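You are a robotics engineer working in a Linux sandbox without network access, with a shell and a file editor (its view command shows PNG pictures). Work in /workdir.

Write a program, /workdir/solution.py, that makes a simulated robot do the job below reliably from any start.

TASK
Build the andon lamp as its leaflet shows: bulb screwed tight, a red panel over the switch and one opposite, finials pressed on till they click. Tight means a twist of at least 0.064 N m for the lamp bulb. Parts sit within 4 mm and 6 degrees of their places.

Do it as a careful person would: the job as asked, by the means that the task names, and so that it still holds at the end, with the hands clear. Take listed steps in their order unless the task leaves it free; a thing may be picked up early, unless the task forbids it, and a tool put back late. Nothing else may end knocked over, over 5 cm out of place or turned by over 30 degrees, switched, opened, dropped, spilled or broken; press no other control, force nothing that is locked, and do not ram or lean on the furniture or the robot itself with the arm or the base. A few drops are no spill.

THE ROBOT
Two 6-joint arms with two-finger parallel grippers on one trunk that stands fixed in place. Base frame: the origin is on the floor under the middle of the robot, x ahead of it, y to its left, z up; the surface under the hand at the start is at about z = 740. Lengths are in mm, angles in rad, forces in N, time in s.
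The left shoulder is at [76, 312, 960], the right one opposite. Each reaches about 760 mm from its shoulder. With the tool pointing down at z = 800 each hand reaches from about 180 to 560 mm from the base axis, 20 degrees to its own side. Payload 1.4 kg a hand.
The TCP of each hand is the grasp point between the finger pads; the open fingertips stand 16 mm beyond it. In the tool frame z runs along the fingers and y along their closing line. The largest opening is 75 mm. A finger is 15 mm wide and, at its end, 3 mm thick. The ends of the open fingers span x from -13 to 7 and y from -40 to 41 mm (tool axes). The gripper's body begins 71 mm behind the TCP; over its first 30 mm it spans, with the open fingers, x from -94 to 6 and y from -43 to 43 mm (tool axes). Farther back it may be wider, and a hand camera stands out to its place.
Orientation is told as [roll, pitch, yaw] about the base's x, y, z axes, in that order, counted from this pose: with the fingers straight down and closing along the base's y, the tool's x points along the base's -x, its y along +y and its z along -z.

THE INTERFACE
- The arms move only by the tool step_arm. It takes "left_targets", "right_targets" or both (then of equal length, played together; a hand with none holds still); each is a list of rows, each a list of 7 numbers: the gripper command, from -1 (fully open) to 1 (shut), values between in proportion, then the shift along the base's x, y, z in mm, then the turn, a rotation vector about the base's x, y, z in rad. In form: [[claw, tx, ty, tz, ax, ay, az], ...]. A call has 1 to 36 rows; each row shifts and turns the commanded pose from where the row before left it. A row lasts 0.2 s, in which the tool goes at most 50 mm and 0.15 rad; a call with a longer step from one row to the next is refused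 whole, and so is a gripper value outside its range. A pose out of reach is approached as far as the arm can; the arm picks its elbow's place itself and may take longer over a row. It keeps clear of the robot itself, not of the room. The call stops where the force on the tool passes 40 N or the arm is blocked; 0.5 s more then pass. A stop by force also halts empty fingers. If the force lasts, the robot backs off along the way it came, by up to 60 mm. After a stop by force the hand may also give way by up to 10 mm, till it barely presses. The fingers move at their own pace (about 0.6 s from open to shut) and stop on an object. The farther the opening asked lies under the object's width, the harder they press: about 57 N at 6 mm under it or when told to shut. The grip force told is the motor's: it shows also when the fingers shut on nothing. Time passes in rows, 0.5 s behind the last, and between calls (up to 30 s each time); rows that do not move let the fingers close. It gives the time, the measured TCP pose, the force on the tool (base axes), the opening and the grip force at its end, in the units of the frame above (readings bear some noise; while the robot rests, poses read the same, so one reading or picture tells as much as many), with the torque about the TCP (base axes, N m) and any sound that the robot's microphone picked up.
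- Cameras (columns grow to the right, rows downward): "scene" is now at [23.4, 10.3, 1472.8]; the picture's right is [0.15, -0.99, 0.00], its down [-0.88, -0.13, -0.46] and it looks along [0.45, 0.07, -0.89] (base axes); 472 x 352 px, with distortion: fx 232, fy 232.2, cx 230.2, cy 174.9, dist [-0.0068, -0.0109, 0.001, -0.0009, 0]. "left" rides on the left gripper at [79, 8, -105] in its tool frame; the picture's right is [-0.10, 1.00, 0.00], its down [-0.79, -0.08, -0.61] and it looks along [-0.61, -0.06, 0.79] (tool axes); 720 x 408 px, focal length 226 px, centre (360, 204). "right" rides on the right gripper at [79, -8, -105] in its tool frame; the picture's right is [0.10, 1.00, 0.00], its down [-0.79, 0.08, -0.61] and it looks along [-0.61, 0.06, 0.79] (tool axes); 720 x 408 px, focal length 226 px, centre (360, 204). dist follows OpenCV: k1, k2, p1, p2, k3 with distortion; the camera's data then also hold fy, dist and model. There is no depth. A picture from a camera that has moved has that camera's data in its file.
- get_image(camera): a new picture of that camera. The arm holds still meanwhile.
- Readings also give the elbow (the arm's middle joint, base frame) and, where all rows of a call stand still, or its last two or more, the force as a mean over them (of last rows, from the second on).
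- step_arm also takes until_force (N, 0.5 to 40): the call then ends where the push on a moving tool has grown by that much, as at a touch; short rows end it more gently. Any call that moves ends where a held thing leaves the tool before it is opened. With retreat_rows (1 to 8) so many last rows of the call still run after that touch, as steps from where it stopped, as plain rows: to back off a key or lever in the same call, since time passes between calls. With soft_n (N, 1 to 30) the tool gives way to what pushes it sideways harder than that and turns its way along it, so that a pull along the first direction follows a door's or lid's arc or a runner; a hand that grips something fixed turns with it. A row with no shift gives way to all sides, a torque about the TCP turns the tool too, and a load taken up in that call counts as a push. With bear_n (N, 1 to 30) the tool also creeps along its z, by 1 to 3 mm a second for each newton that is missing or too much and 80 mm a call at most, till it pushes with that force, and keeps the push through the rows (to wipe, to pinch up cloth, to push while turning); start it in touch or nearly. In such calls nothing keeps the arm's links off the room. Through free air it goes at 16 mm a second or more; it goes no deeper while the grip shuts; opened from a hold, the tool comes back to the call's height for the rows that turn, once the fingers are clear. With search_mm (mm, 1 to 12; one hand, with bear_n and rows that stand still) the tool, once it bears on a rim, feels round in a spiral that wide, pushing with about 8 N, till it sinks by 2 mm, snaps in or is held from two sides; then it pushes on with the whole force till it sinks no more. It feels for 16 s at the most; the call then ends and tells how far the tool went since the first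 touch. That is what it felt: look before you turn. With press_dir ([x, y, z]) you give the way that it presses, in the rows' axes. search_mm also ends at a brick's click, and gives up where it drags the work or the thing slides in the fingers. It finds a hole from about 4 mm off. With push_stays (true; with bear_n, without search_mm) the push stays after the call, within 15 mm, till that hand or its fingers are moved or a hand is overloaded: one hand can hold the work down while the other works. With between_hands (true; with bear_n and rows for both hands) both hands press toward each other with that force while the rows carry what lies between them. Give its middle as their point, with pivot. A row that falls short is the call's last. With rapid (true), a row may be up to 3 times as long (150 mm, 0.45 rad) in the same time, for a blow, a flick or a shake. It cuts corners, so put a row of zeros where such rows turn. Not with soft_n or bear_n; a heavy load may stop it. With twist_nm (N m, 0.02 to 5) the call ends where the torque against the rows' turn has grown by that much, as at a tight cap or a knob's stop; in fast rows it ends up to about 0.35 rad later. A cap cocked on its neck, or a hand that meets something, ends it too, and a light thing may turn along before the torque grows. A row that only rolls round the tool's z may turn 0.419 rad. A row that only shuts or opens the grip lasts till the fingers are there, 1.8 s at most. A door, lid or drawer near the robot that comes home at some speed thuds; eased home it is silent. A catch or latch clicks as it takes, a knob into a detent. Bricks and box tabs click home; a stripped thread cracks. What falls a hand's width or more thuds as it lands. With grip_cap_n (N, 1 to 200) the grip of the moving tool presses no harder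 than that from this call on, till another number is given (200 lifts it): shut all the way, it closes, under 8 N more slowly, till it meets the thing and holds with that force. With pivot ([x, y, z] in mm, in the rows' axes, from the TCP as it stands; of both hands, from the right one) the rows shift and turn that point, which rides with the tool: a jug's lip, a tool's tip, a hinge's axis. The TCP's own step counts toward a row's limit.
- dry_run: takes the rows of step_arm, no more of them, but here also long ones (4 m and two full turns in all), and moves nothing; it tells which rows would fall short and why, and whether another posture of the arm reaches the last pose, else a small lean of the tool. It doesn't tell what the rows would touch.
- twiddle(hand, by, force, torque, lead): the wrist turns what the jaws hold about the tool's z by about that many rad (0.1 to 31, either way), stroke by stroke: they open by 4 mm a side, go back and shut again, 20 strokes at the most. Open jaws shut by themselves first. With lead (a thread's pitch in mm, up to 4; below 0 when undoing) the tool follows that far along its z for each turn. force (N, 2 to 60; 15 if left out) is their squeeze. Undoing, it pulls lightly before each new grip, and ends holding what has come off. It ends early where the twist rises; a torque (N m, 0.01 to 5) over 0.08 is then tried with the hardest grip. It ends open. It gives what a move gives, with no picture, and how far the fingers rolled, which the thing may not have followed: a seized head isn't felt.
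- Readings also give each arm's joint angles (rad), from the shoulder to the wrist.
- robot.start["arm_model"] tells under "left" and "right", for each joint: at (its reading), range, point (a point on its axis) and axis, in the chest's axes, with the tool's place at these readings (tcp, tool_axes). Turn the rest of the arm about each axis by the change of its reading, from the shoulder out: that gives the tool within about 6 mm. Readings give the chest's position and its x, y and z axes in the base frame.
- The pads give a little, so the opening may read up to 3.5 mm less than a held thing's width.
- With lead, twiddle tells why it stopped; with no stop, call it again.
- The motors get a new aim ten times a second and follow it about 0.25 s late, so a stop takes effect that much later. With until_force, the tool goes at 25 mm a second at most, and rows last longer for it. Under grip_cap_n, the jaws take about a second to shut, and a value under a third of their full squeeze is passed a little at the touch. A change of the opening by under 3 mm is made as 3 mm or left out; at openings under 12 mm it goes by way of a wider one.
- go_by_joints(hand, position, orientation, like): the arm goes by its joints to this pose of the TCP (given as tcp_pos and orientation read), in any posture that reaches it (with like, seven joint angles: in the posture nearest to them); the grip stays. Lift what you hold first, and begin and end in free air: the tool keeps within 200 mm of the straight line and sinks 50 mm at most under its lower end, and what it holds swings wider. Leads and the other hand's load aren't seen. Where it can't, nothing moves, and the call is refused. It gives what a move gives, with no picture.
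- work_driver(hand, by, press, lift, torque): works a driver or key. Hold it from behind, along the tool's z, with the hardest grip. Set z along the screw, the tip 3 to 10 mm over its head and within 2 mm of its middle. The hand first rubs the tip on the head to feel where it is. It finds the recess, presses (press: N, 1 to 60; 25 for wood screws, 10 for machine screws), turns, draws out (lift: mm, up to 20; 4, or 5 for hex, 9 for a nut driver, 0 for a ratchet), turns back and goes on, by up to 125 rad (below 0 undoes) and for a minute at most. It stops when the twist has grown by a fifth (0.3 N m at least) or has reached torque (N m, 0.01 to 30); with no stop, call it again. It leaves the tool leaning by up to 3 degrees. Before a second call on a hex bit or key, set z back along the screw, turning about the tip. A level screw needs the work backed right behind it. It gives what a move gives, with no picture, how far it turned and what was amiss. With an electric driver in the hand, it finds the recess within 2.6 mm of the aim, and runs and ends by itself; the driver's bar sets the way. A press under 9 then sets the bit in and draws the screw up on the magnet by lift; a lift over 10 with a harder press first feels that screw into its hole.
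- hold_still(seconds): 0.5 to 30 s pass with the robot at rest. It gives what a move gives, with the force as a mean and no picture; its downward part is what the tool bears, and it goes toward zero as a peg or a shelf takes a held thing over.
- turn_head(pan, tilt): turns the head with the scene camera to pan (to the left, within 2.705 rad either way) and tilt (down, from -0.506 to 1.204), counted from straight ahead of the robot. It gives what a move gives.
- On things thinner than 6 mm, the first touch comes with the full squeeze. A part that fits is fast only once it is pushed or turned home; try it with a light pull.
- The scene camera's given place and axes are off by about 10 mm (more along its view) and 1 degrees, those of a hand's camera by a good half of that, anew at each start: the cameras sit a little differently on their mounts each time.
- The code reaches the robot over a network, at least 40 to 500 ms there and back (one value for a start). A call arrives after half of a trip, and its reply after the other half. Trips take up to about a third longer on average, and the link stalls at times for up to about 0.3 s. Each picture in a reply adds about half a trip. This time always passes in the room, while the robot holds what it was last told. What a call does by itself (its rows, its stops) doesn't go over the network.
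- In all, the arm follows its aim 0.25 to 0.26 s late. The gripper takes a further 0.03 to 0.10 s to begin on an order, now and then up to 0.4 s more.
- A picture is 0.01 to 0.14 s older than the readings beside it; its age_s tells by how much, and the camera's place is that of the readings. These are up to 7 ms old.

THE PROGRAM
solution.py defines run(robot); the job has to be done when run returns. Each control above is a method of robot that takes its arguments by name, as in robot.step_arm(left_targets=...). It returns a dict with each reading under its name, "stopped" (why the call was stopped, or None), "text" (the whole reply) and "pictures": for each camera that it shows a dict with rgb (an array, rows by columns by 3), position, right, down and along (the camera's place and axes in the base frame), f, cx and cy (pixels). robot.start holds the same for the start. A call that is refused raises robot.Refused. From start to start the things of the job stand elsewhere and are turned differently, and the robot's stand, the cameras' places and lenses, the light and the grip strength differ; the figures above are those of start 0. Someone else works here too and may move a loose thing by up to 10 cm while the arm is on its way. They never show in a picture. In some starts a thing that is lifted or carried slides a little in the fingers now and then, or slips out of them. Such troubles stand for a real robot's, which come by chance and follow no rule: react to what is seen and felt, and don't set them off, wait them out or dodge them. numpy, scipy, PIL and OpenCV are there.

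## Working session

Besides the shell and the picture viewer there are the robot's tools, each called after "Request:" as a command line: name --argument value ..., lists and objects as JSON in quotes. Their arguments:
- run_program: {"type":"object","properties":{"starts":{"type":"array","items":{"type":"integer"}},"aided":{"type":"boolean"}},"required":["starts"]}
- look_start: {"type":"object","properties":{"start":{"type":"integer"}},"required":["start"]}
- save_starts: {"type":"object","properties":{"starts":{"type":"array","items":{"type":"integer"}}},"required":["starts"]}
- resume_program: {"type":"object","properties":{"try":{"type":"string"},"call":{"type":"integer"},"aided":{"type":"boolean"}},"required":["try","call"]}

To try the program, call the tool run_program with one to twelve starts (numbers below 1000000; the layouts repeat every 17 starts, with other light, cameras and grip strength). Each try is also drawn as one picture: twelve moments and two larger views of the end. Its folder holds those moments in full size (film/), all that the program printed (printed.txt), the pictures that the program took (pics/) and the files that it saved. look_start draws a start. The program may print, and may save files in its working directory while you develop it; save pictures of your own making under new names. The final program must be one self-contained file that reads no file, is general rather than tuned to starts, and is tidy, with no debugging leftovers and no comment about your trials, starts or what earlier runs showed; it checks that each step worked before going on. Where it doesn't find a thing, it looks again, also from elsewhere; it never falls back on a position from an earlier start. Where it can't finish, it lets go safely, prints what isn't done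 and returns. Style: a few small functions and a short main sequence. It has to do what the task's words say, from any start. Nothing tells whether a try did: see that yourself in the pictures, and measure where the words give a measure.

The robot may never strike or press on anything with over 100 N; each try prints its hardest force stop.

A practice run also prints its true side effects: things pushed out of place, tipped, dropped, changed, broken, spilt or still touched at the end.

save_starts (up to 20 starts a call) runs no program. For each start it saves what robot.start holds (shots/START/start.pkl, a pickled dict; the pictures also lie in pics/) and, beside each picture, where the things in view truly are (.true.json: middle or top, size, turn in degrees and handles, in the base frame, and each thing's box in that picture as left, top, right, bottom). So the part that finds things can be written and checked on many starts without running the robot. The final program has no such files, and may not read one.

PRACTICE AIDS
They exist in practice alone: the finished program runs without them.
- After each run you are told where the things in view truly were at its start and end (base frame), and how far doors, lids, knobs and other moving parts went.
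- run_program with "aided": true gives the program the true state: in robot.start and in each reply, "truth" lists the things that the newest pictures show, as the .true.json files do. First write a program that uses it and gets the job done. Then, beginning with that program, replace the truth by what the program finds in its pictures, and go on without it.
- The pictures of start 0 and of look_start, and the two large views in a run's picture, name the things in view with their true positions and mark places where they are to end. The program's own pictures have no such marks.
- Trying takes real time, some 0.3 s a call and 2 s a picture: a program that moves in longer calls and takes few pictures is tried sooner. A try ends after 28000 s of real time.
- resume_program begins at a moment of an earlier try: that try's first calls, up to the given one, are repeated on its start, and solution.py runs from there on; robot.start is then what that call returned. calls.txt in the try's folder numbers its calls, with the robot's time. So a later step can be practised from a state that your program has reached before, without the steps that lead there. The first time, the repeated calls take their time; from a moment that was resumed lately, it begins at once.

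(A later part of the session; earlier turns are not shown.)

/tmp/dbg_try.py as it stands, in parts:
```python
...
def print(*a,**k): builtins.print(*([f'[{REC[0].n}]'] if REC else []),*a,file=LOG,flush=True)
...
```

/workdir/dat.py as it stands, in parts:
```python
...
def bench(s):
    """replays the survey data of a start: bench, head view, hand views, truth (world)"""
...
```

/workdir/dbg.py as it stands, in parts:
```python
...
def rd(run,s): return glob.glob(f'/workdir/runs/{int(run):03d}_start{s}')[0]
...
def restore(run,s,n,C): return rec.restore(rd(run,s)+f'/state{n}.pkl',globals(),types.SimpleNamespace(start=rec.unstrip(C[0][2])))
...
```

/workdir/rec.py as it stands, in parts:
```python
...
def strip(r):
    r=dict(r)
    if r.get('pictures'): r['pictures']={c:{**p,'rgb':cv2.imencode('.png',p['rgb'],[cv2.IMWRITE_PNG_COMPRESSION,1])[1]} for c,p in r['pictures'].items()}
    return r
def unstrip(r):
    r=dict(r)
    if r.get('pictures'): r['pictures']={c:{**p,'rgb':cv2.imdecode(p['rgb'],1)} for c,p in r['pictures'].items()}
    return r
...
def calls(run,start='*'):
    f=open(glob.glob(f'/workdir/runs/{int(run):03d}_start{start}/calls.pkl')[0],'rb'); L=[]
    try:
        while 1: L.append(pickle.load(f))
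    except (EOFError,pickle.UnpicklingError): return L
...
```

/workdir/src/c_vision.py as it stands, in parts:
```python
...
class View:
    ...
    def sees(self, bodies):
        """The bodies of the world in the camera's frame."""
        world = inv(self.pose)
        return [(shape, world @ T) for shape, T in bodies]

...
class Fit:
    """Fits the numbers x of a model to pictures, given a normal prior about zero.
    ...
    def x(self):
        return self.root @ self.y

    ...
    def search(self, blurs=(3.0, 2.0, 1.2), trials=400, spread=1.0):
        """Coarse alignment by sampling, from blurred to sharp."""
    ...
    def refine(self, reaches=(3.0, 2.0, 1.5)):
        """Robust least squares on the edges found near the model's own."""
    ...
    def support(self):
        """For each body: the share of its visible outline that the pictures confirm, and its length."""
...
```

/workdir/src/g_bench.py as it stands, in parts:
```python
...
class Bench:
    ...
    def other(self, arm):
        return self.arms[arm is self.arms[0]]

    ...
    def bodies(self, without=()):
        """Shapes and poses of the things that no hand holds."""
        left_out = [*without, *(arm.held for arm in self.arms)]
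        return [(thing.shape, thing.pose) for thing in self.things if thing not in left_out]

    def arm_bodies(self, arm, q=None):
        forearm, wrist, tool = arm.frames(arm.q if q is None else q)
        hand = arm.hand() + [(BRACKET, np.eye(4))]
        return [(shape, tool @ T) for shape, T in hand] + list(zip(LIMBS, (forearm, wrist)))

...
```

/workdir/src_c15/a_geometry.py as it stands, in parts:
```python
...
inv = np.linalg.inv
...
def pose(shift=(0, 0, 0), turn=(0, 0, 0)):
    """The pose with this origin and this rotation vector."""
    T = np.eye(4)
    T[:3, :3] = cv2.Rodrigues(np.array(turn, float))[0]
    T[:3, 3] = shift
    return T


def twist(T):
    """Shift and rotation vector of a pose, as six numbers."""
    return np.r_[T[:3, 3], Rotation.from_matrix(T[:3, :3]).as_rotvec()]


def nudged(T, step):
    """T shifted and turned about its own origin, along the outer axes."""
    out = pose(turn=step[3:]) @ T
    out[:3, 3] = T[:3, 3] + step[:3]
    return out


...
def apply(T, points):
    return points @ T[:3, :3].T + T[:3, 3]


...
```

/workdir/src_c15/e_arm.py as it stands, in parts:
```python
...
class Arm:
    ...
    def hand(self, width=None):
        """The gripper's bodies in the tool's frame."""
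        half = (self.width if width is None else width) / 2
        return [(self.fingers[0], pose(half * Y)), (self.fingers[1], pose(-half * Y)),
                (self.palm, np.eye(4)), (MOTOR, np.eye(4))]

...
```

Request:
run_program --starts '[102,103,104,105,108,121]' --aided true

```text
start 102: the program ran to its end; ended at 133 s after 48 calls; force stops 0; side effects: an panel1 is still touched; picture: runs/036_start102/film.png
truly, at the start (base frame, mm): battery pack middle [257.0, -17.0, 759.0], turned 159.0 degrees; bulb holder middle [248.0, -198.0, 766.0], turned -104.0 degrees; lamp post middle [515.0, -120.0, 839.0], turned -90.0 degrees; red lamp panel middle [283.0, 220.0, 813.0], turned -90.0 degrees; plain rail middle [390.0, 325.0, 756.0], turned 0.0 degrees; lamp post middle [515.0, -180.0, 839.0], turned -90.0 degrees; cream lamp panel middle [353.0, 220.0, 813.0], turned -90.0 degrees; plain rail middle [390.0, 370.0, 756.0], turned 0.0 degrees; lamp post middle [515.0, -240.0, 839.0], turned -90.0 degrees; red lamp panel middle [423.0, 220.0, 813.0], turned -90.0 degrees; lipped rail middle [483.0, 474.0, 762.0], turned -82.0 degrees; lamp post middle [515.0, -300.0, 839.0], turned -90.0 degrees; cream lamp panel middle [493.0, 220.0, 813.0], turned -90.0 degrees; lipped rail middle [382.0, 495.0, 762.0], turned 36.0 degrees; lamp bulb middle [459.0, -310.0, 767.0], turned 30.0 degrees; brass finial middle [452.0, -57.0, 760.0], turned -174.0 degrees
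truly, at the end (base frame, mm): battery pack middle [257.0, -17.0, 759.0], turned 159.0 degrees; bulb holder middle [248.0, -198.0, 766.0], turned -104.0 degrees; lamp post middle [515.0, -120.0, 839.0], turned -90.0 degrees; red lamp panel middle [281.0, 215.0, 836.0], turned -90.0 degrees; plain rail middle [390.0, 325.0, 756.0], turned 0.0 degrees; lamp post middle [515.0, -180.0, 839.0], turned -90.0 degrees; cream lamp panel middle [353.0, 220.0, 813.0], turned -90.0 degrees; plain rail middle [390.0, 370.0, 756.0], turned 0.0 degrees; lamp post middle [515.0, -240.0, 839.0], turned -90.0 degrees; red lamp panel middle [423.0, 220.0, 813.0], turned -90.0 degrees; lipped rail middle [483.0, 474.0, 762.0], turned -82.0 degrees; lamp post middle [515.0, -300.0, 839.0], turned -90.0 degrees; cream lamp panel middle [493.0, 220.0, 813.0], turned -90.0 degrees; lipped rail middle [382.0, 495.0, 762.0], turned 36.0 degrees; lamp bulb middle [459.0, -310.0, 767.0], turned -22.0 degrees; brass finial middle [452.0, -57.0, 760.0], turned -174.0 degrees

start 103: the program ran to its end; ended at 156 s after 48 calls; force stops 0; side effects: an panel2 is still touched; picture: runs/036_start103/film.png
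truly, at the start (base frame, mm): battery pack middle [628.0, 41.0, 755.0], turned 91.0 degrees; bulb holder middle [306.0, -199.0, 766.0], turned -123.0 degrees; lamp post middle [565.0, -170.0, 839.0], turned -90.0 degrees; red lamp panel middle [333.0, 170.0, 813.0], turned -90.0 degrees; plain rail middle [389.0, 271.0, 756.0], turned -12.0 degrees; lamp post middle [565.0, -230.0, 839.0], turned -90.0 degrees; cream lamp panel middle [403.0, 170.0, 813.0], turned -90.0 degrees; plain rail middle [359.0, 419.0, 756.0], turned 172.0 degrees; lamp post middle [565.0, -290.0, 839.0], turned -90.0 degrees; red lamp panel middle [473.0, 170.0, 813.0], turned -90.0 degrees; lipped rail middle [563.0, 358.0, 762.0], turned -75.0 degrees; lamp post middle [565.0, -350.0, 839.0], turned -90.0 degrees; cream lamp panel middle [543.0, 170.0, 813.0], turned -90.0 degrees; lipped rail middle [427.0, 502.0, 751.0], turned -21.0 degrees; lamp bulb middle [326.0, -284.0, 767.0], turned 55.0 degrees; brass finial middle [448.0, 146.0, 760.0], turned 93.0 degrees
truly, at the end (base frame, mm): battery pack middle [628.0, 41.0, 755.0], turned 91.0 degrees; bulb holder middle [306.0, -199.0, 766.0], turned -123.0 degrees; lamp post middle [565.0, -170.0, 839.0], turned -90.0 degrees; red lamp panel middle [333.0, 170.0, 813.0], turned -90.0 degrees; plain rail middle [389.0, 271.0, 756.0], turned -12.0 degrees; lamp post middle [565.0, -230.0, 839.0], turned -90.0 degrees; cream lamp panel middle [396.0, 171.0, 843.0], turned -90.0 degrees; plain rail middle [359.0, 419.0, 756.0], turned 172.0 degrees; lamp post middle [565.0, -290.0, 839.0], turned -90.0 degrees; red lamp panel middle [473.0, 170.0, 813.0], turned -90.0 degrees; lipped rail middle [563.0, 358.0, 762.0], turned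 -75.0 degrees; lamp post middle [565.0, -350.0, 839.0], turned -90.0 degrees; cream lamp panel middle [543.0, 170.0, 813.0], turned -90.0 degrees; lipped rail middle [427.0, 502.0, 751.0], turned -21.0 degrees; lamp bulb middle [326.0, -284.0, 767.0], turned 55.0 degrees; brass finial middle [448.0, 146.0, 760.0], turned 93.0 degrees

start 104: the program ran to its end; ended at 160 s after 48 calls; force stops 0; side effects: an panel1 is still touched; picture: runs/036_start104/film.png
truly, at the start (base frame, mm): battery pack middle [664.0, 88.0, 748.0], turned 89.0 degrees; bulb holder middle [639.0, -173.0, 762.0], turned 140.0 degrees; lamp post middle [565.0, -120.0, 839.0], turned -90.0 degrees; red lamp panel middle [333.0, 220.0, 813.0], turned -90.0 degrees; plain rail middle [440.0, 325.0, 756.0], turned 0.0 degrees; lamp post middle [565.0, -180.0, 839.0], turned -90.0 degrees; cream lamp panel middle [403.0, 220.0, 813.0], turned -90.0 degrees; plain rail middle [525.0, 507.0, 754.0], turned -157.0 degrees; lamp post middle [565.0, -240.0, 839.0], turned -90.0 degrees; red lamp panel middle [473.0, 220.0, 813.0], turned -90.0 degrees; lipped rail middle [531.0, 416.0, 762.0], turned -6.0 degrees; lamp post middle [565.0, -300.0, 839.0], turned -90.0 degrees; cream lamp panel middle [543.0, 220.0, 813.0], turned -90.0 degrees; lipped rail middle [351.0, 484.0, 762.0], turned -129.0 degrees; lamp bulb middle [497.0, -407.0, 764.0], turned -71.0 degrees; brass finial middle [520.0, -86.0, 760.0], turned 150.0 degrees
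truly, at the end (base frame, mm): battery pack middle [664.0, 88.0, 748.0], turned 89.0 degrees; bulb holder middle [639.0, -173.0, 762.0], turned 140.0 degrees; lamp post middle [565.0, -120.0, 839.0], turned -90.0 degrees; red lamp panel middle [330.0, 222.0, 845.0], turned -91.0 degrees; plain rail middle [440.0, 325.0, 756.0], turned 0.0 degrees; lamp post middle [565.0, -180.0, 839.0], turned -90.0 degrees; cream lamp panel middle [403.0, 220.0, 813.0], turned -90.0 degrees; plain rail middle [525.0, 507.0, 754.0], turned -157.0 degrees; lamp post middle [565.0, -240.0, 839.0], turned -90.0 degrees; red lamp panel middle [473.0, 220.0, 813.0], turned -90.0 degrees; lipped rail middle [531.0, 416.0, 762.0], turned -6.0 degrees; lamp post middle [565.0, -300.0, 839.0], turned -90.0 degrees; cream lamp panel middle [543.0, 220.0, 813.0], turned -90.0 degrees; lipped rail middle [351.0, 484.0, 762.0], turned -129.0 degrees; lamp bulb middle [497.0, -407.0, 764.0], turned -71.0 degrees; brass finial middle [520.0, -86.0, 760.0], turned 150.0 degrees

start 105: the program ran to its end; ended at 141 s after 48 calls; force stops 0; side effects: an panel2 is still touched; picture: runs/036_start105/film.png
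truly, at the start (base frame, mm): battery pack middle [447.0, -214.0, 759.0], turned -60.0 degrees; bulb holder middle [302.0, -190.0, 766.0], turned -138.0 degrees; lamp post middle [565.0, -120.0, 839.0], turned -90.0 degrees; red lamp panel middle [333.0, 220.0, 813.0], turned -90.0 degrees; plain rail middle [440.0, 325.0, 756.0], turned 0.0 degrees; lamp post middle [565.0, -180.0, 839.0], turned -90.0 degrees; cream lamp panel middle [403.0, 220.0, 813.0], turned -90.0 degrees; plain rail middle [440.0, 370.0, 756.0], turned 0.0 degrees; lamp post middle [565.0, -240.0, 839.0], turned -90.0 degrees; red lamp panel middle [473.0, 220.0, 813.0], turned -90.0 degrees; lipped rail middle [524.0, 406.0, 762.0], turned 177.0 degrees; lamp post middle [565.0, -300.0, 839.0], turned -90.0 degrees; cream lamp panel middle [543.0, 220.0, 813.0], turned -90.0 degrees; lipped rail middle [453.0, 555.0, 751.0], turned 31.0 degrees; lamp bulb middle [308.0, -310.0, 767.0], turned 23.0 degrees; brass finial middle [374.0, 33.0, 760.0], turned 110.0 degrees
truly, at the end (base frame, mm): battery pack middle [447.0, -214.0, 759.0], turned -60.0 degrees; bulb holder middle [302.0, -190.0, 766.0], turned -138.0 degrees; lamp post middle [565.0, -120.0, 839.0], turned -90.0 degrees; red lamp panel middle [333.0, 220.0, 813.0], turned -90.0 degrees; plain rail middle [440.0, 325.0, 756.0], turned 0.0 degrees; lamp post middle [565.0, -180.0, 839.0], turned -90.0 degrees; cream lamp panel middle [402.0, 219.0, 834.0], turned -90.0 degrees; plain rail middle [440.0, 370.0, 756.0], turned 0.0 degrees; lamp post middle [565.0, -240.0, 839.0], turned -90.0 degrees; red lamp panel middle [473.0, 220.0, 813.0], turned -90.0 degrees; lipped rail middle [524.0, 406.0, 762.0], turned 177.0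 degrees; lamp post middle [565.0, -300.0, 839.0], turned -90.0 degrees; cream lamp panel middle [543.0, 220.0, 813.0], turned -90.0 degrees; lipped rail middle [453.0, 555.0, 751.0], turned 31.0 degrees; lamp bulb middle [310.0, -312.0, 767.0], turned -34.0 degrees; brass finial middle [374.0, 33.0, 760.0], turned 110.0 degrees

start 108: the program ran to its end; ended at 160 s after 48 calls; force stops 0; side effects: an panel1 is still touched; picture: runs/036_start108/film.png
truly, at the start (base frame, mm): battery pack middle [242.0, -128.0, 759.0], turned 178.0 degrees; bulb holder middle [379.0, -188.0, 766.0], turned -59.0 degrees; lamp post middle [515.0, -120.0, 839.0], turned -90.0 degrees; red lamp panel middle [283.0, 220.0, 813.0], turned -90.0 degrees; plain rail middle [390.0, 325.0, 756.0], turned 0.0 degrees; lamp post middle [515.0, -180.0, 839.0], turned -90.0 degrees; cream lamp panel middle [353.0, 220.0, 813.0], turned -90.0 degrees; plain rail middle [351.0, 372.0, 756.0], turned 179.0 degrees; lamp post middle [515.0, -240.0, 839.0], turned -90.0 degrees; red lamp panel middle [423.0, 220.0, 813.0], turned -90.0 degrees; lipped rail middle [499.0, 469.0, 762.0], turned 40.0 degrees; lamp post middle [515.0, -300.0, 839.0], turned -90.0 degrees; cream lamp panel middle [493.0, 220.0, 813.0], turned -90.0 degrees; lipped rail middle [332.0, 528.0, 749.0], turned -179.0 degrees; lamp bulb middle [455.0, -323.0, 767.0], turned -14.0 degrees; brass finial middle [582.0, -16.0, 748.0], turned -71.0 degrees
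truly, at the end (base frame, mm): battery pack middle [242.0, -128.0, 759.0], turned 178.0 degrees; bulb holder middle [379.0, -188.0, 766.0], turned -59.0 degrees; lamp post middle [515.0, -120.0, 839.0], turned -90.0 degrees; red lamp panel middle [281.0, 216.0, 838.0], turned -89.0 degrees; plain rail middle [390.0, 325.0, 756.0], turned 0.0 degrees; lamp post middle [515.0, -180.0, 839.0], turned -90.0 degrees; cream lamp panel middle [353.0, 220.0, 813.0], turned -90.0 degrees; plain rail middle [351.0, 372.0, 756.0], turned 179.0 degrees; lamp post middle [515.0, -240.0, 839.0], turned -90.0 degrees; red lamp panel middle [423.0, 220.0, 813.0], turned -90.0 degrees; lipped rail middle [499.0, 469.0, 762.0], turned 40.0 degrees; lamp post middle [515.0, -300.0, 839.0], turned -90.0 degrees; cream lamp panel middle [493.0, 220.0, 813.0], turned -90.0 degrees; lipped rail middle [332.0, 528.0, 749.0], turned -179.0 degrees; lamp bulb middle [458.0, -323.0, 767.0], turned 17.0 degrees; brass finial middle [297.0, -12.0, 760.0], turned -25.0 degrees

start 121: the program ran to its end; ended at 153 s after 48 calls; force stops 0; side effects: an panel2 is still touched; picture: runs/036_start121/film.png
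truly, at the start (base frame, mm): battery pack middle [664.0, 88.0, 748.0], turned 89.0 degrees; bulb holder middle [639.0, -173.0, 762.0], turned 140.0 degrees; lamp post middle [565.0, -120.0, 839.0], turned -90.0 degrees; red lamp panel middle [333.0, 220.0, 813.0], turned -90.0 degrees; plain rail middle [440.0, 325.0, 756.0], turned 0.0 degrees; lamp post middle [565.0, -180.0, 839.0], turned -90.0 degrees; cream lamp panel middle [403.0, 220.0, 813.0], turned -90.0 degrees; plain rail middle [525.0, 507.0, 754.0], turned -157.0 degrees; lamp post middle [565.0, -240.0, 839.0], turned -90.0 degrees; red lamp panel middle [473.0, 220.0, 813.0], turned -90.0 degrees; lipped rail middle [531.0, 416.0, 762.0], turned -6.0 degrees; lamp post middle [565.0, -300.0, 839.0], turned -90.0 degrees; cream lamp panel middle [543.0, 220.0, 813.0], turned -90.0 degrees; lipped rail middle [351.0, 484.0, 762.0], turned -129.0 degrees; lamp bulb middle [497.0, -407.0, 764.0], turned -71.0 degrees; brass finial middle [520.0, -86.0, 760.0], turned 150.0 degrees
truly, at the end (base frame, mm): battery pack middle [664.0, 88.0, 748.0], turned 89.0 degrees; bulb holder middle [639.0, -173.0, 762.0], turned 140.0 degrees; lamp post middle [565.0, -120.0, 839.0], turned -90.0 degrees; red lamp panel middle [333.0, 220.0, 813.0], turned -90.0 degrees; plain rail middle [440.0, 325.0, 756.0], turned 0.0 degrees; lamp post middle [565.0, -180.0, 839.0], turned -90.0 degrees; cream lamp panel middle [399.0, 219.0, 844.0], turned -91.0 degrees; plain rail middle [525.0, 507.0, 754.0], turned -157.0 degrees; lamp post middle [565.0, -240.0, 839.0], turned -90.0 degrees; red lamp panel middle [473.0, 220.0, 813.0], turned -90.0 degrees; lipped rail middle [531.0, 416.0, 762.0], turned -6.0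 degrees; lamp post middle [565.0, -300.0, 839.0], turned -90.0 degrees; cream lamp panel middle [543.0, 220.0, 813.0], turned -90.0 degrees; lipped rail middle [351.0, 484.0, 762.0], turned -129.0 degrees; lamp bulb middle [497.0, -407.0, 764.0], turned -71.0 degrees; brass finial middle [520.0, -86.0, 760.0], turned 150.0 degrees
```

```bash
cd /workdir && cp final_c15.py solution.py; for s in 102 103 104 105 108 121; do echo == $s; grep -E "TAKE|OWN|shown|SETBACK|Error|  q " runs/036_start$s/log.txt | sed 's/np.float64//g' | cut -c1-230; done
```

```text
== 102
[22] TAKE right red panel 2.0955752141729245 [ 0.  0. 53.] [ 0.   0.6 -0.8]
[32] OWN (array([0.2, 0.9, 0.2]), -90.0, 2) panel x [ 0.  1. -0.] z [-18.3  17.2 999.7]
[34]   shown [0.9 0.5 0.5 0.2 0.3] [-1.5  1.   8.8 -0.7 -0.8 -1.2  6.9 -0.3 -5.6] [(0.89), (0.88), (0.89), (0.89), (0.89), (0.88)]
[34]   q [0.8 0.2 1.6 0.6 0.6 0.1] (array([-0.4,  0.4, -0.7]), -106.0, 47)
[36]   shown [0.9 0.6 0.4 0.1 0. ] [-1.1  0.3 -5.1  0.2 -0.6 -0.5 -1.3 -0.8 -1. ] [(0.95), (0.95), (0.95), (0.94), (0.94), (0.95)]
[36]   q [0.8 0.1 1.6 0.5 0.6 0.3] (array([0.3, 0.4, 0.1]), -110.0, 48)
[39] OWN (array([0.3, 1.1, 0.3]), -90.0, 2) panel x [-0.  1. -0.] z [-11.8  22.  999.7]
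[41]   shown [0.9 0.6 0.1 0.2 0.6] [-1.3  0.3 -2.6 -0.9 -0.  -0.  -0.1 -0.4  0.3] [(0.95), (0.95), (0.95), (0.95), (0.95), (0.95)]
[41]   q [0.7 0.3 1.3 0.7 0.6 0.2] (array([-0.8,  1.2,  0.4]), -111.0, 47)
[43]   shown [0.9 0.2 0.2 0.6 0.5] [-0.9  6.5  4.7  1.9 -5.2  2.1  7.1  2.8 -3.2] [(0.94), (0.93), (0.94), (0.94), (0.94), (0.94)]
[43]   q [0.7 0.4 1.5 0.5 0.4 0.2] (array([ 0.1,  0.9, -0.3]), -109.0, 53)
[45]   shown [0.9 0.5 0.2 0.2 0.4] [-1.2  1.  -1.  -0.7 -0.8  1.2  1.2 -1.9 -4.3] [(0.95), (0.95), (0.95), (0.95), (0.95), (0.95)]
[45]   q [0.7 0.4 1.4 0.6 0.4 0.2] (array([0.4, 1.3, 0.4]), -109.0, 53)
[48] OWN (array([0.6, 0.7, 0.3]), -90.0, 2) panel x [ 0.  1. -0.] z [-18.5  25.6 999.5]
== 103
[22] TAKE left cream panel 1.2 [ 0.  0. 53.] [ 0.  0. -1.]
[32] OWN (array([ 0.6, -0.1, -0.2]), -90.0, 1) panel x [-0.  1.  0.] z [  -5.4   -5.  1000. ]
[34]   shown [0.8 0.6 0.5 0.3 0.6] [ 0.3  0.7 -4.3 -1.1  1.8  2.2  3.2  1.5 -7.1] [(0.81), (0.81), (0.81), (0.81), (0.81), (0.81)]
[34]   q [0.7 0.1 1.9 0.  0.8 0.8] (array([-1.7,  1.4, -0.8]), 172.0, 73)
[36]   shown [0.8 0.6 0.6 0.4 0.4] [ 0.6  0.7 -0.1 -0.1  1.4  1.9  4.1  1.6 -3.3] [(0.85), (0.85), (0.85), (0.85), (0.85), (0.85)]
[36]   q [0.6 0.1 1.8 0.1 0.6 0.6] (array([-0.9,  0.7, -1.4]), 170.0, 73)
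[39] OWN (array([ 0.8, -0.5, -0. ]), -90.0, 1) panel x [0. 1. 0.] z [ -4.6 -14.7 999.9]
[41]   shown [0.8 0.4 0.6 0.3 0.5] [ 1.   0.9 -0.6  1.   1.4  0.9  3.2  0.4 -3.8] [(0.83), (0.83), (0.83), (0.83), (0.83), (0.83)]
[41]   q [ 0.6 -0.2  2.1  0.   0.7  0.7] (array([-1.5,  1. , -0.6]), 180.0, 75)
[43]   shown [0.8 0.6 0.5 0.3 0.5] [ 0.4  0.7 -4.4  0.1  2.1  1.7  5.2  1.4 -3.3] [(0.84), (0.84), (0.84), (0.84), (0.84), (0.84)]
[43]   q [ 0.5 -0.1  2.1 -0.1  0.7  0.9] (array([-0.5,  1.4, -0.7]), -175.0, 79)
[45]   shown [0.9 0.5 0.5 0.3 0.5] [ 1.6  0.2 -5.4 -0.3  1.   2.   1.7 -0.8 -3.7] [(0.89), (0.88), (0.89), (0.89), (0.89), (0.89)]
[45]   q [ 0.4 -0.2  2.2 -0.   0.6  0.6] (array([-1.2,  0.5, -1.3]), -178.0, 75)
[48] OWN (array([ 1.5, -0.5,  0.2]), -90.0, 1) panel x [-0.  1.  0.] z [  -4.1   -8.1 1000. ]
== 104
[22] TAKE left red panel 1.2 [ 0.  0. 53.] [ 0.  0. -1.]
[32] OWN (array([ 0.9,  1. , -0.1]), -90.0, 1) panel x [0. 1. 0.] z [  -7.6   -1.  1000. ]
[34]   shown [0.9 0.2 0.5 0.5 0.5] [ -0.7   0.4 -14.4   0.8   1.6   0.7   0.8   2.2  -5.3] [(0.88), (0.88), (0.88), (0.88), (0.88), (0.88)]
[34]   q [ 0.7 -0.7  2.4  0.1  1.2  1. ] (array([0.8, 1.1, 1.1]), -158.0, 77)
[36]   shown [0.9 0.2 0.5 0.3 0.4] [-1.3 -0.6 -6.6  0.5 -0.2  0.4  0.  -0.6 -1.1] [(0.89), (0.89), (0.89), (0.89), (0.89), (0.89)]
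[36]   q [ 0.5 -0.6  2.7 -0.3  0.9  0.9] (array([1.1, 0.7, 1.2]), -163.0, 78)
[39] OWN (array([1. , 0.7, 0.5]), -91.0, 1) panel x [0. 1. 0.] z [-16.4  -6.8 999.8]
[41]   shown [0.9 0.2 0.3 0.5 0.4] [-0.6  6.4 -5.1 -3.7  6.5  3.3 -1.2 -2.2 -1.8] [(0.94), (0.94), (0.94), (0.94), (0.94), (0.94)]
[41]   q [ 0.1 -0.9  2.6  0.   0.8  0.9] (array([0.2, 1.7, 1.2]), -151.0, 80)
[43]   shown [0.9 0.1 0.4 0.4 0.4] [-2.  -2.4 -9.7  0.7 -1.2 -0.4  2.3  1.  -3.3] [(0.89), (0.9), (0.89), (0.89), (0.89), (0.89)]
[43]   q [ 0.4 -0.8  2.8 -0.2  0.8  0.9] (array([0.6, 1.4, 1.5]), -165.0, 80)
[45]   shown [0.9 0.1 0.4 0.5 0.4] [ -1.6  -2.7 -12.    1.8  -1.3  -0.1   2.7   0.4  -3.3] [(0.91), (0.91), (0.91), (0.91), (0.91), (0.91)]
[45]   q [ 0.5 -0.7  2.7 -0.3  0.8  1. ] (array([2.3, 1.3, 1.3]), -164.0, 83)
[48] OWN (array([0.3, 1.5, 0.1]), -91.0, 1) panel x [0. 1. 0.] z [-14.7  -5.3 999.9]
== 105
[22] TAKE right cream panel 3.027704518720252 [ 0.  0. 53.] [ 0.   0.8 -0.6]
[32] OWN (array([ 0.4,  0.8, -0.4]), -90.0, 2) panel x [-0.  1. -0.] z [-12.7  21.6 999.7]
[34]   shown [0.9 0.5 0.3 0.2 0.3] [-0.3  0.  -2.  -2.1 -1.6  4.   0.7  1.1  1.4] [(0.86), (0.87), (0.87), (0.86), (0.87), (0.86)]
[34]   q [0.8 0.4 1.3 0.6 0.6 0.1] (array([-0.1, -0.2, -0.4]), -98.0, 43)
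[36]   shown [0.9 0.5 0.6 0.1 0.4] [ 0.2  0.3  3.2 -2.3 -1.8  6.3  1.2  1.3  1.1] [(0.93), (0.93), (0.93), (0.93), (0.93), (0.93)]
[36]   q [0.6 0.4 1.4 0.6 0.3 0.2] (array([-0.1,  0.2, -1.1]), -101.0, 59)
[39] OWN (array([-0.3,  0.5, -0.8]), -90.0, 2) panel x [-0.  1. -0.] z [-17.   22.  999.6]
[41]   shown [0.9 0.4 0.6 0.1 0.5] [ 0.2 -0.2  2.2 -2.4 -1.8  5.9 -0.5  1.4  2.4] [(0.92), (0.92), (0.92), (0.92), (0.92), (0.92)]
[41]   q [ 0.7  0.6  1.   1.1  0.3 -0.1] (array([ 0. , -0.2, -0.5]), -92.0, 60)
[43]   shown [0.9 0.4 0.4 0.1 0.4] [ 0.6  0.6  4.5 -2.7 -1.   6.7  0.3 -0.3  1.9] [(0.92), (0.93), (0.93), (0.93), (0.92), (0.93)]
[43]   q [0.6 0.6 1.4 0.5 0.2 0.3] (array([-0.4,  0.9,  0.1]), -97.0, 71)
[45]   shown [0.9 0.6 0.1 0.2 0.6] [ 0.5  1.  -1.  -1.7 -1.9  6.  -1.6 -0.6  3.8] [(0.9), (0.91), (0.91), (0.91), (0.91), (0.91)]
[45]   q [0.7 0.7 1.2 0.5 0.4 0.4] (array([-0.4,  0.1,  0.1]), -97.0, 61)
[48] OWN (array([ 0.5,  0.4, -0.2]), -90.0, 1) panel x [-0.  1. -0.] z [-12.6  15.2 999.8]
== 108
[22] TAKE right red panel 2.0955752141729245 [ 0.  0. 53.] [ 0.   0.6 -0.8]
[32] OWN (array([0.9, 0.6, 0.5]), -90.0, 1) panel x [-0.  1. -0.] z [-24.3  13.  999.6]
[34]   shown [0.9 0.6 0.3 0.3 0.4] [ 0.1  0.5 -5.2  1.1  0.1  0.7 -5.1 -0.5  0.7] [(0.95), (0.95), (0.95), (0.95), (0.95), (0.95)]
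[34]   q [0.9 0.5 1.1 0.8 0.6 0.2] (array([-0.3,  0.6,  0.2]), -106.0, 49)
[36]   shown [0.9 0.4 0.5 0.1 0.6] [ 1.2  2.2 -0.7  3.  -1.2  1.6 -0.4 -0.9 -2. ] [(0.94), (0.94), (0.94), (0.95), (0.94), (0.94)]
[36]   q [0.8 0.6 0.9 0.8 0.5 0.2] (array([ 0.1,  0.2, -0.3]), -110.0, 54)
[39] OWN (array([1. , 0.1, 0.6]), -89.0, 2) panel x [-0.  1. -0.] z [-24.3  14.7 999.6]
[41]   shown [0.9 0.5 0.1 0.4 0.5] [ 0.4  0.3 -6.5  2.3  0.4  0.  -2.6  0.3  2.2] [(0.91), (0.91), (0.91), (0.91), (0.91), (0.91)]
[41]   q [1.  0.8 0.7 1.  0.6 0.2] (array([ 1.2, -0.4,  0. ]), -98.0, 48)
[43]   shown [0.9 0.6 0.3 0.1 0.4] [ 0.3  0.8 -3.3  1.  -0.3  1.2 -1.8 -0.5  1. ] [(0.92), (0.93), (0.93), (0.93), (0.93), (0.93)]
[43]   q [0.7 0.5 1.  1.  0.5 0.1] (array([-0.5,  0.5, -0.3]), -111.0, 54)
[45]   shown [0.9 0.5 0.5 0.1 0.5] [ 1.3  1.6  0.3  3.8 -0.6  1.9  0.2 -0.9 -6.4] [(0.95), (0.95), (0.96), (0.95), (0.95), (0.95)]
[45]   q [0.9 0.5 1.  0.9 0.5 0.2] (array([1.4, 0.4, 0.3]), -103.0, 55)
[48] OWN (array([ 0.2, -0.1,  0.2]), -89.0, 2) panel x [-0.  1. -0.] z [-27.3  22.5 999.4]
== 121
[22] TAKE left cream panel 1.2 [ 0.  0. 53.] [ 0.  0. -1.]
[32] OWN (array([ 1.3,  0.6, -0.1]), -90.0, 1) panel x [-0.  1.  0.] z [-11.9  -0.4 999.9]
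[34]   shown [0.8 0.3 0.6 0.2 0.4] [-0.1 -0.1 -5.3 -1.2  1.6  4.  -2.1  0.2 -2.6] [(0.78), (0.78), (0.78), (0.78), (0.78), (0.78)]
[34]   q [ 0.3 -0.3  2.2  0.1  0.6  0.8] (array([-1.1,  1.1,  0.5]), -176.0, 76)
[36]   shown [0.8 0.4 0.5 0.2 0.5] [ 0.2 -0.4 -7.2 -1.1  1.4  3.8 -2.9 -1.3 -3.9] [(0.79), (0.8), (0.8), (0.8), (0.8), (0.81)]
[36]   q [ 0.3 -0.2  2.1  0.3  0.6  0.6] (array([-0.3,  0.9,  0.1]), 179.0, 73)
[39] OWN (array([ 1.2, -0.1,  0.3]), -90.0, 1) panel x [0. 1. 0.] z [-13.8  -1.7 999.9]
[41]   shown [0.7 0.6 0.6 0.3 0.7] [ 0.   0.1 -7.5 -0.6  2.   3.9  1.9 -1.4 -4.9] [(0.68), (0.69), (0.69), (0.69), (0.69), (0.69)]
[41]   q [ 0.8 -0.1  2.   0.1  0.9  0.8] (array([-0.1,  0.2, -0.5]), 172.0, 70)
[43]   shown [0.7 0.3 0.6 0.3 0.4] [ 0.1  0.6 -3.3 -0.6  1.8  3.8 -1.2 -0.6 -2.8] [(0.67), (0.67), (0.67), (0.67), (0.67), (0.67)]
[43]   q [ 0.7 -0.4  2.3 -0.   0.9  0.9] (array([-1.2,  0.7, -0.5]), 179.0, 75)
[45]   shown [0.7 0.6 0.6 0.3 0.5] [ 0.4  0.4 -6.6 -0.8  2.1  4.3 -0.6 -2.1 -2.3] [(0.69), (0.69), (0.69), (0.69), (0.69), (0.69)]
[45]   q [ 0.7 -0.3  2.1  0.2  0.8  0.8] (array([-0.7,  0.9, -0.2]), 175.0, 72)
[48] OWN (array([ 0.4, -0.2,  0.1]), -91.0, 1) panel x [0. 1. 0.] z [-13.6  -3.2 999.9]
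```

```bash
cd /workdir && cat > t99.py <<'E'
from dbg import *
import sys
def measure(bench, arm, view, nh, tp, starts=(0,-1.5,1.5), blurs=(5,3,2,1.2)):
    part, tool = arm.held, arm.tool
    others = view.sees(bench.bodies() + bench.arm_bodies(arm)[nh:] + bench.arm_bodies(bench.other(arm)))
    def grasp(x):
        return pose([x[0], 0, 9 + x[1]], x[2] * Y) @ pose(-9 * Z) @ arm.taken
    def model(x):
        return [view.sees([(shape, nudged(tool, x[3:]) @ T) for shape, T in [(part.shape, grasp(x)), *arm.hand()[:nh]]])]
    fits = []
    for swing in starts:
        fits.append(Fit([view], model, [others], [4, 4, 0.2, *tp, 0.007, 0.007, 0.007], 2.0))
        fits[-1].y[2] = swing
        fits[-1].share = fits[-1].search(blurs).refine().support()[0]
    fit = max(fits, key=lambda fit: fit.share[0])
    return fit, grasp(fit.x)
R={}
rng=np.random.default_rng(1)
for s in (102,103,104,105,108,121):
    for f in sorted(glob.glob(rd(36,s)+'/show*.pkl')):
        C=rec.calls(36,s) if f.endswith('34.pkl') else C
        b,arm,view=rec.restore(f,globals(),types.SimpleNamespace(start=rec.unstrip(C[0][2])))
        good=arm.taken
        for k in range(2):
            e=np.array([rng.uniform(-5,5),rng.uniform(-8,8),rng.uniform(-.6,.6)])*k
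            arm.taken=pose([e[0],0,9+e[1]],e[2]*Y)@pose(-9*Z)@good
            for name,nh,tp in (('none',0,(1.5,1.5,3)),('fing',2,(1.5,1.5,3)),('all',4,(1.5,1.5,3)),('fing3',2,(2.5,2.5,4))):
                t=time.time(); fit,G=measure(b,arm,view,nh,tp); D=G@inv(good)
                R.setdefault((name,k),[]).append([*(apply(D,9*Z)-9*Z)[[0,2]],twist(D)[4]*1000,*(apply(G,-62*Z)-apply(good,-62*Z))[[0,2]],fit.share[0],time.time()-t])
for k,v in R.items():
    v=np.array(v); print(k,'mean',v.mean(0),'rms',np.sqrt((v**2).mean(0))[:5],'max',abs(v).max(0)[:5],'minshare',v[:,5].min().round(2))
E
OMP_NUM_THREADS=1 timeout 560 python t99.py
```

```text
('none', 0) mean [-0.39 -0.59 -1.91 -0.6  -0.56  0.87  0.29] rms [1.07 0.94 4.3  1.42 0.92] max [2.32 1.73 8.62 3.18 1.73] minshare 0.66
('fing', 0) mean [-0.25  0.05 -2.61 -0.54  0.1   0.87  0.47] rms [0.89 0.67 4.98 1.28 0.65] max [1.5  2.11 9.19 2.55 2.17] minshare 0.66
('all', 0) mean [-0.16  0.01 -3.34 -0.53  0.06  0.87  0.57] rms [1.01 0.86 5.56 1.37 0.88] max [ 2.    2.49 12.81  3.44  2.49] minshare 0.66
('fing3', 0) mean [-0.22  0.16 -2.53 -0.5   0.2   0.87  0.47] rms [0.83 0.82 4.93 1.2  0.84] max [ 1.88  2.61 10.03  2.33  2.61] minshare 0.66
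('none', 1) mean [-0.41 -0.66 -1.8  -0.61 -0.62  0.87  0.28] rms [1.25 0.99 4.48 1.54 0.96] max [2.96 2.42 9.53 3.83 2.43] minshare 0.66
('fing', 1) mean [-0.28 -0.04 -2.61 -0.57  0.02  0.87  0.48] rms [0.91 0.64 5.2  1.31 0.6 ] max [ 1.8   1.27 11.23  2.79  1.28] minshare 0.65
('all', 1) mean [-0.14 -0.01 -3.4  -0.51  0.06  0.87  0.58] rms [1.03 0.85 5.62 1.39 0.86] max [ 2.11  2.62 13.81  3.57  2.62] minshare 0.66
('fing3', 1) mean [-0.37 -0.06 -2.47 -0.65 -0.01  0.87  0.46] rms [1.04 0.95 5.16 1.33 0.98] max [ 2.14  2.6  10.7   2.53  2.73] minshare 0.66
```

```bash
cd /workdir && python - <<'E'
import glob,re,numpy as np
first=[];later=[]
for f in sorted(glob.glob('runs/034_*/log.txt')+glob.glob('runs/029_*/log.txt')):
    cur=None;n=0;out=[]
    for l in open(f):
        if '  move ' in l: cur='panel' in l; n+=1
        if '==' in l:
            if len(out)>0 and n>1: print(f[5:17],*out,sep='\n    ')
            n=0;out=[]
        if cur and '  grasp ' in l:
            w=l.split(); (first if n==1 else later).append((float(w[3]),float(w[4]),w[2]=='True'))
            out.append(l.strip()[:150])
        if cur and ('etback' in l or ' check ' in l): out.append(l.strip()[:110])
a=np.array(first);print(len(a),np.percentile(a[:,:2].max(1),[0,2,5,10,25,50,75]),a[:,2].sum())
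E
```

```text
029_start100
    [307]   grasp False 0.51 0.62 247 [ 0.1  0.1  0.1 -0.1  3.1 -4.5] [ 0.1 -0.1  3.1  1.3  7.  -0.6]
    [309]   grasp False 0.54 0.52 203 [ 0.   0.1  0.1 -0.   4.4 -4. ] [ 0.   0.2 -1.5 -1.   3.9 -3.5]
    [314]   setback: the red panel does not go in
    [316]   grasp False 0.63 0.54 284 [ 0.1  3.3  0.1 60.4  3.1 -2.1] [ 0.   0.1 -1.4 -4.2  6.3  2.2]
    [318]   grasp False 0.64 0.67 214 [ 0.   0.   0.1 -1.6 -0.1 -1.8] [  0.   -0.7   0.9 -14.5   1.   -0.4]
    [330]   check 0.66 0.56 9 [0. 0. 0. 0. 0. 0.] 0.65 15 [-0.4  2.5  2.1 10.6  4.6  1.9] (array([ 1. , -1.2,  0.2
    [332]   check 0.65 0.76 216 [ 0.  -0.   0.  -0.   1.1  0.3] 0.66 340 [-2.9  2.8  4.6 42.8 50.2  4.1] (array([ 
029_start103
    [443]   setback: the lamp is not where it was
    [445]   setback: the lamp is not where it was
    [447]   setback: the lamp is not where it was
    [449]   setback: the lamp is not where it was
    [451]   setback: the lamp is not where it was
    [453]   grasp False 0.77 0.77 360 [-0.2 -0.3 -0.2 -2.2 -0.1 -4.7] [-1.8  0.  -1.7  4.7 30.3 -6.8]
    [455]   grasp False 0.71 0.72 345 [-0.  -0.   0.   0.8 -0.6 -1. ] [-0.5  0.1 -0.5  3.3  8.7 -1.5]
    [468]   check 0.46 0.63 19 [ 0.   0.  -0.  -0.4  0.   0.5] 0.27 9 [  1.8   1.2   0.3 -11.3  89.3 -31. ] (array
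    [470]   check 0.37 0.86 244 [ 0.   0.1 -0.3 -1.5  1.8  4.3] 0.86 342 [   0.8   -7.9    1.5 -179.4   25.5   -5.
029_start104
    [417]   grasp False 0.67 0.65 457 [ 0.2  0.2 -0.8 -1.6 -2.8 -4.8] [ 0.2  0.1 -0.9 -0.5 -3.  -4.7]
    [419]   grasp False 0.67 0.67 440 [ 0.1  0.3 -0.7 -1.8 -2.2 -5.4] [ 0.2  0.2 -0.8 -0.8 -3.3 -5.6]
    [424]   setback: the red panel does not go in
    [426]   grasp False 0.67 0.66 461 [ 0.1  0.1 -0.2 -4.2 -2.  -4.9] [ 0.1  0.6 -0.5  6.1 -2.5 -4.8]
    [428]   grasp False 0.67 0.66 440 [ 0.   0.5 -0.   2.4  0.1 -1.1] [ 0.1  0.9 -0.3 10.1 -0.5 -1.3]
    [440]   check 0.64 0.44 7 [-0.1 -0.   0.   0.  -0.6  0.2] 0.01 1 [-0.8  0.4 -1.5 -0.7 -0.6  6.9] (array([-0.8,
    [442]   check 0.69 0.74 212 [-0.2  0.1 -0.1 -0.4 -2.2 -2.1] 0.73 312 [  0.7   0.   -1.3  12.4 -25.7  -2.8] (ar
029_start108
    [421]   grasp False 0.7 0.7 475 [-0.1  0.4 -0.5 -1.6  0.7 -4.6] [-0.1  0.4 -0.6 -0.5  0.8 -4.6]
    [423]   grasp False 0.67 0.67 457 [-0.   0.4 -0.5 -1.6 -0.1 -4.7] [-0.   0.4 -0.6 -0.5 -0.  -4.7]
    [428]   setback: the red panel does not go in
    [430]   grasp False 0.68 0.68 472 [-0.1  0.2 -0.1 -3.1  0.9 -4.9] [-0.   1.4 -1.2 20.1  0.7 -5. ]
    [432]   grasp False 0.62 0.64 466 [-0.   0.3 -0.1  0.9 -0.4 -1.7] [ 0.   1.7 -1.3 25.8 -2.1 -2.9]
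    [444]   check 0.63 0.0 0 [ 0.  0.  0. -0.  0. -0.] 0.0 0 [-1.1 -0.9 -0.1 -5.6 -3.9 -3.6] (array([-0.1,  0.6,  
    [446]   check 0.55 0.59 483 [-0.3 -0.  -0.1 -0.6 -0.2 -3.8] 0.65 514 [-2.8  0.8  5.3 -7.3 -0.4 -8.5] (array([0
034_start109
    [351]   grasp False 0.81 0.79 423 [-0.  -0.2 -0.5  1.5 -0.   4.7] [-0.  -0.3  1.1  0.5 -0.4  4.8]
    [353]   grasp False 0.79 0.77 442 [ 0.  -0.2 -0.5  1.  -2.8  4.5] [ 0.  -0.3 -2.6  0.2 -2.6  5. ]
    [358]   setback: the red panel does not go in
    [360]   grasp False 0.8 0.77 446 [-0.   0.5  0.1 17.3 -0.3  4.3] [ -0.   -2.4   2.8 -42.    0.6   5.8]
    [362]   grasp False 0.76 0.78 428 [  0.   -2.   -0.4 -34.4  -1.9   2.6] [ -0.   -1.7  -1.3 -26.4  -1.    2.5]
    [373]   check 0.7 0.0 0 [ 0.  0.  0. -0. -0. -0.] 0.0 0 [ -0.6  -3.5   0.3  -7.  -11.2   2.5] (array([-0.2, -0
    [375]   check 0.66 0.6 165 [-0.1 -0.   0.   0.4 -0.8  1.3] 0.64 168 [ -0.5  -3.4  -0.8 -51.5   3.4  -0.4] (arr
034_start109
    [410]   grasp False 0.6 0.62 238 [-0.2  0.1 -0.6 -3.2 -1.4 -3.1] [ 0.   0.1 -0.9 -3.1  0.4 -2.4]
    [412]   grasp False 0.64 0.64 183 [-0.2  0.1 -0.6 -1.6 -1.6 -4.5] [ 0.   0.1 -0.9 -1.8  0.1 -4. ]
    [422]   setback: the cream panel does not go in
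    [424]   grasp False 0.61 0.55 242 [  0.8   0.   -0.1  -4.5 -15.5  -0.8] [ -7.1   0.4   6.4   2.8 136.1 -13. ]
    [426]   grasp False 0.67 0.61 240 [-0.  -0.  -0.1 -1.2 -0.2  1.5] [ -7.5   0.4   7.4  13.6 144.4  -5.6]
    [438]   check 0.6 0.21 3 [ 0.  0.  0. -0. -0.  0.] 0.25 6 [ 2.1  0.2  1.7  0.6 -3.3  3.8] (array([1.3, 0.1, 0.
    [440]   check 0.36 0.69 335 [-0.   0.2 -0.1  0.6  0.1  5. ] 0.76 453 [  2.1   1.6   7.9  -6.7 -22.4   8.1] (ar
034_start110
    [382]   grasp False 0.57 0.57 228 [ 0.  -0.3  0.1  0.4  4.3 -5.6] [ 0.  -0.1  0.5  0.2  3.3 -4.5]
    [384]   grasp False 0.55 0.55 222 [ 0.  -0.3  0.1  0.3  2.4 -2.1] [ 0.  -0.2  0.3  0.3  2.9 -4.2]
    [394]   setback: the red panel does not go in
    [396]   grasp False 0.55 0.54 209 [ 0.  -0.4  0.  -3.3  4.3 -5.2] [ 0.  -0.6  0.2 -6.7  3.8 -4.6]
    [398]   grasp False 0.56 0.56 231 [-0.   0.2  0.1  4.6  0.5 -1.3] [ 0.   0.4 -0.2  9.7  1.7 -2.6]
    [409]   check 0.62 0.81 222 [-0.   0.   0.  -0.1  1.3  3.5] 0.87 231 [ -1.3   1.4  20.4 -72.3  -1.4  -0.9] (ar
    [411]   check 0.63 0.72 642 [ 0.1  0.1 -0.  -0.  -1.8  4.1] 0.49 694 [-4.5  1.1  0.6 14.9 75.6  5.6] (array([0
034_start111
    [362]   grasp False 0.46 0.48 239 [-0.   0.3 -0.1 -0.7  1.8 -0.9] [-0.   0.1 -1.6 -0.4  2.5 -0.5]
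    [364]   grasp False 0.49 0.5 233 [-0.   0.3 -0.1 -0.7  1.4 -0.6] [ 0.   0.1 -1.5 -0.4  2.5 -0.4]
    [373]   setback: the red panel does not go in
    [375]   grasp False 0.46 0.48 240 [-0.1  1.1  0.1 11.8  3.1 -1.4] [ 0.  -0.2 -1.7 -6.5  2.7 -1. ]
    [377]   grasp False 0.49 0.5 239 [-0.   0.2 -0.1 -1.6  0.7 -0.9] [  0.   -0.5  -0.9 -10.    0.4  -0.6]
    [390]   check 0.66 0.78 165 [ 0.1  0.   0.  -0.2  1.6  2.9] 0.71 249 [ -4.1   0.3  19.6 -19.6  55.    1.2] (ar
034_start111
    [424]   grasp False 0.59 0.57 216 [-0.3 -0.  -0.2  0.4 -0.8  1.2] [-0.1 -0.1 -0.5  0.6  0.2  1.5]
    [426]   grasp False 0.63 0.63 252 [-0.3  0.1 -0.3  2.2 -0.4  1.9] [-0.1  0.1 -0.6  1.8  1.1  2.5]
    [435]   setback: the cream panel does not go in
    [437]   grasp False 0.63 0.64 212 [ 0.2 -0.  -0.2  1.8 -8.  -0.7] [-1.  -0.1 -1.7  2.3 15.9 -2.1]
    [439]   grasp False 0.61 0.61 227 [-0.6 -0.  -0.2 -2.5  6.   0.9] [-2.5 -0.1 -0.3 -2.2 45.1 -3.3]
    [451]   check 0.59 0.42 102 [-0.   0.1 -0.  -1.5 -0.3 -7.5] 0.52 96 [  0.5   0.4   0.8  -1.5 -37.9 -24.9] (arr
    [453]   check 0.71 0.72 288 [ -0.    0.1   0.2  -3.   -0.5 -10.4] 0.69 272 [ -1.    0.2   1.4  -1.1  28.9 -38.
034_start112
    [411]   setback: the cream panel is not where it was
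    [423]   grasp False 0.55 0.56 299 [-0.3 -0.2 -0.   1.8 -0.3 -4.9] [-0.1 -0.2 -0.3  2.   0.2 -4.9]
    [425]   grasp False 0.54 0.56 302 [-0.3 -0.1 -0.1  2.4  0.5 -1.9] [-0.1 -0.1 -0.3  3.9  1.1 -1.6]
    [436]   check 0.55 0.47 130 [-0.   0.1  0.  -1.4 -0.1 -3.6] 0.6 94 [  1.4  -0.3   2.5  -8.6 135.6 -25.3] (arra
    [438]   check 0.54 0.6 458 [ 0.1  0.1  0.   3.4  1.2 -0.4] 0.64 475 [ -0.5   0.5   1.5   2.   55.3 -14.2] (arr
034_start113
    [341]   grasp False 0.74 0.73 305 [-0.1 -0.1  0.1 -0.6  0.8 -4.9] [-0.2 -0.1  0.1 -0.7  0.7 -5. ]
    [343]   grasp False 0.74 0.74 300 [-0.1  0.   0.1 -0.1  1.2 -2.3] [-0.1  0.   0.  -0.1  1.2 -2.4]
    [353]   setback: the cream panel does not go in
    [355]   grasp False 0.75 0.74 325 [-0.8 -0.  -0.2  0.7  8.9 -6.1] [-1.  -0.  -1.   1.4 17.6 -6.4]
    [357]   grasp False 0.82 0.8 313 [-0.5  0.1 -0.1  0.4  5.6 -0.3] [-0.6  0.  -0.7  0.9 11.2 -0.4]
    [369]   check 0.64 0.69 103 [ 0.   0.   0.  -0.1 -0.1 -2.4] 0.76 103 [ -0.7   0.5   2.8   6.  -28.8  -4.4] (ar
034_start115
    [513]   grasp False 0.64 0.64 451 [-0.   0.2 -0.1 -0.9  0.2 -2.8] [-0.   0.2 -0.1 -0.7  0.1 -2.7]
    [515]   grasp False 0.61 0.61 433 [-0.   0.2 -0.1 -0.3  0.4 -3.2] [-0.   0.2 -0.2 -0.2  0.1 -3.2]
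    [520]   setback: the red panel does not go in
    [522]   grasp False 0.61 0.63 456 [-0.1  0.1  0.  -0.2  0.8 -3.1] [-0.1  0.2  0.   0.5  0.6 -3. ]
    [524]   grasp False 0.63 0.64 422 [ 0.   0.3 -0.   1.3 -1.  -0.7] [ 0.   0.7 -0.3  9.3 -1.6 -1. ]
    [537]   check 0.59 0.41 47 [ 0.3  0.  -0.1 -0.1  2.3 -0.9] 0.55 45 [ -0.6  -1.5   1.6  93.1  53.1 -44.2] (arra
    [539]   check 0.56 0.62 425 [ 0.2 -0.1 -0.   0.7 -7.2  1. ] 0.67 440 [  0.9  -1.3  -1.4 -15.8 -12.1   2.1] (ar
034_start115
    [596]   grasp False 0.59 0.6 331 [-0.5 -0.3 -0.4 -0.1 -1.5 -4.3] [-0.3 -0.3 -0.5  0.8 -0.2 -4. ]
    [598]   grasp False 0.64 0.64 322 [-0.4 -0.2 -0.4  4.2 -1.1 -5.6] [-0.3 -0.2 -0.6  4.1  0.1 -5.1]
    [603]   setback: the cream panel does not go in
    [605]   grasp False 0.54 0.56 332 [-0.2 -0.3 -0.1  0.1 -3.8 -4.7] [-2.9 -0.2 -2.9  2.5 48.1 -5.2]
    [607]   grasp False 0.63 0.69 328 [-0.3 -0.  -0.1 -0.4  3.2 -0.4] [-2.2  0.2 -2.3  5.5 42.7 -2.5]
    [620]   check 0.56 0.33 16 [-0.   0.4 -0.1 -3.9 -0.1 -3.2] 0.44 14 [ -0.6  -0.3  -0.1 -24.7   6.4  -7.8] (arra
    [622]   check 0.56 0.57 319 [-0.   0.2  0.   3.2 -0.1 -0.2] 0.76 328 [ -0.2  -0.4   7.6 -23.7  50.5 -10.9] (ar
    [624]   check 0.57 0.65 546 [ 0.  -0.  -0.1 -0.   0.3 -1.8] 0.72 504 [  0.1  -1.9  -0.9 -17.9   6.5  -4. ] (ar
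034_start118
    [353]   grasp False 0.74 0.73 376 [ 0.2  0.3 -0.3 -1.4 -0.1 -3. ] [ 0.2  0.   0.6  0.   0.6 -2.6]
    [355]   grasp False 0.68 0.68 347 [ 0.2  0.3 -0.2 -1.1 -0.6 -2.9] [ 0.2  0.1 -0.5 -0.1 -1.  -3.1]
    [364]   setback: the red panel does not go in
    [366]   grasp False 0.71 0.73 362 [ 0.2  3.   0.3 66.6  2.7 -4.7] [ 0.1 -0.  -0.6 -0.8 -0.8 -3.7]
    [368]   grasp False 0.66 0.65 343 [  0.1  -1.   -0.1 -23.1  -2.5   1.7] [  0.1  -3.2  -0.9 -65.4  -4.9   2.2]
    [377]   setback: the red panel does not go in
    [379]   grasp False 0.74 0.74 423 [-0.1  0.2  0.1  0.6  2.   1.2] [-0.1  0.3  0.   1.4  1.7  0.9]
    [381]   grasp False 0.68 0.66 342 [ 0.   0.3 -0.   3.9 -1.1 -1.4] [  0.   -1.3  -1.5 -27.9  -3.8  -1.8]
    [390]   setback: the red panel does not go in
    [392]   grasp False 0.72 0.71 386 [-0.   0.2  0.1  3.3  1.2  0.1] [ -0.1  -1.2  -1.2 -29.2  -0.6   0.8]
    [394]   grasp False 0.69 0.69 329 [ 0.   1.2 -0.1 23.9 -0.5  0.1] [  0.   -1.7  -1.2 -36.3  -4.1  -0.1]
    [399]   setback: the red panel does not go in
    [401]   grasp False 0.73 0.73 409 [-0.  -0.5  0.2 -8.4  1.8 -0.2] [ -0.   -0.6   0.3 -10.6   2.   -0.1]
    [403]   grasp False 0.69 0.71 339 [ 0.   0.1 -0.1  1.6 -1.3  0.6] [  0.   -1.2  -0.8 -25.2  -4.5  -0.6]
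    [417]   check 0.63 0.18 3 [ 0.1  0.1 -0.   1.1 -0.2 12.6] 0.77 21 [-1.4  4.4  2.3 39.1 11.3 24.5] (array([ 0.6
    [419]   check 0.77 0.75 570 [  0.3  -0.1  -0.6   0.2 -13.3   2.1] 0.8 459 [  1.4   0.7  -1.8   3.5 -12.9   4.6
181 [0.3  0.33 0.41 0.5  0.57 0.65 0.71] 1.0
```

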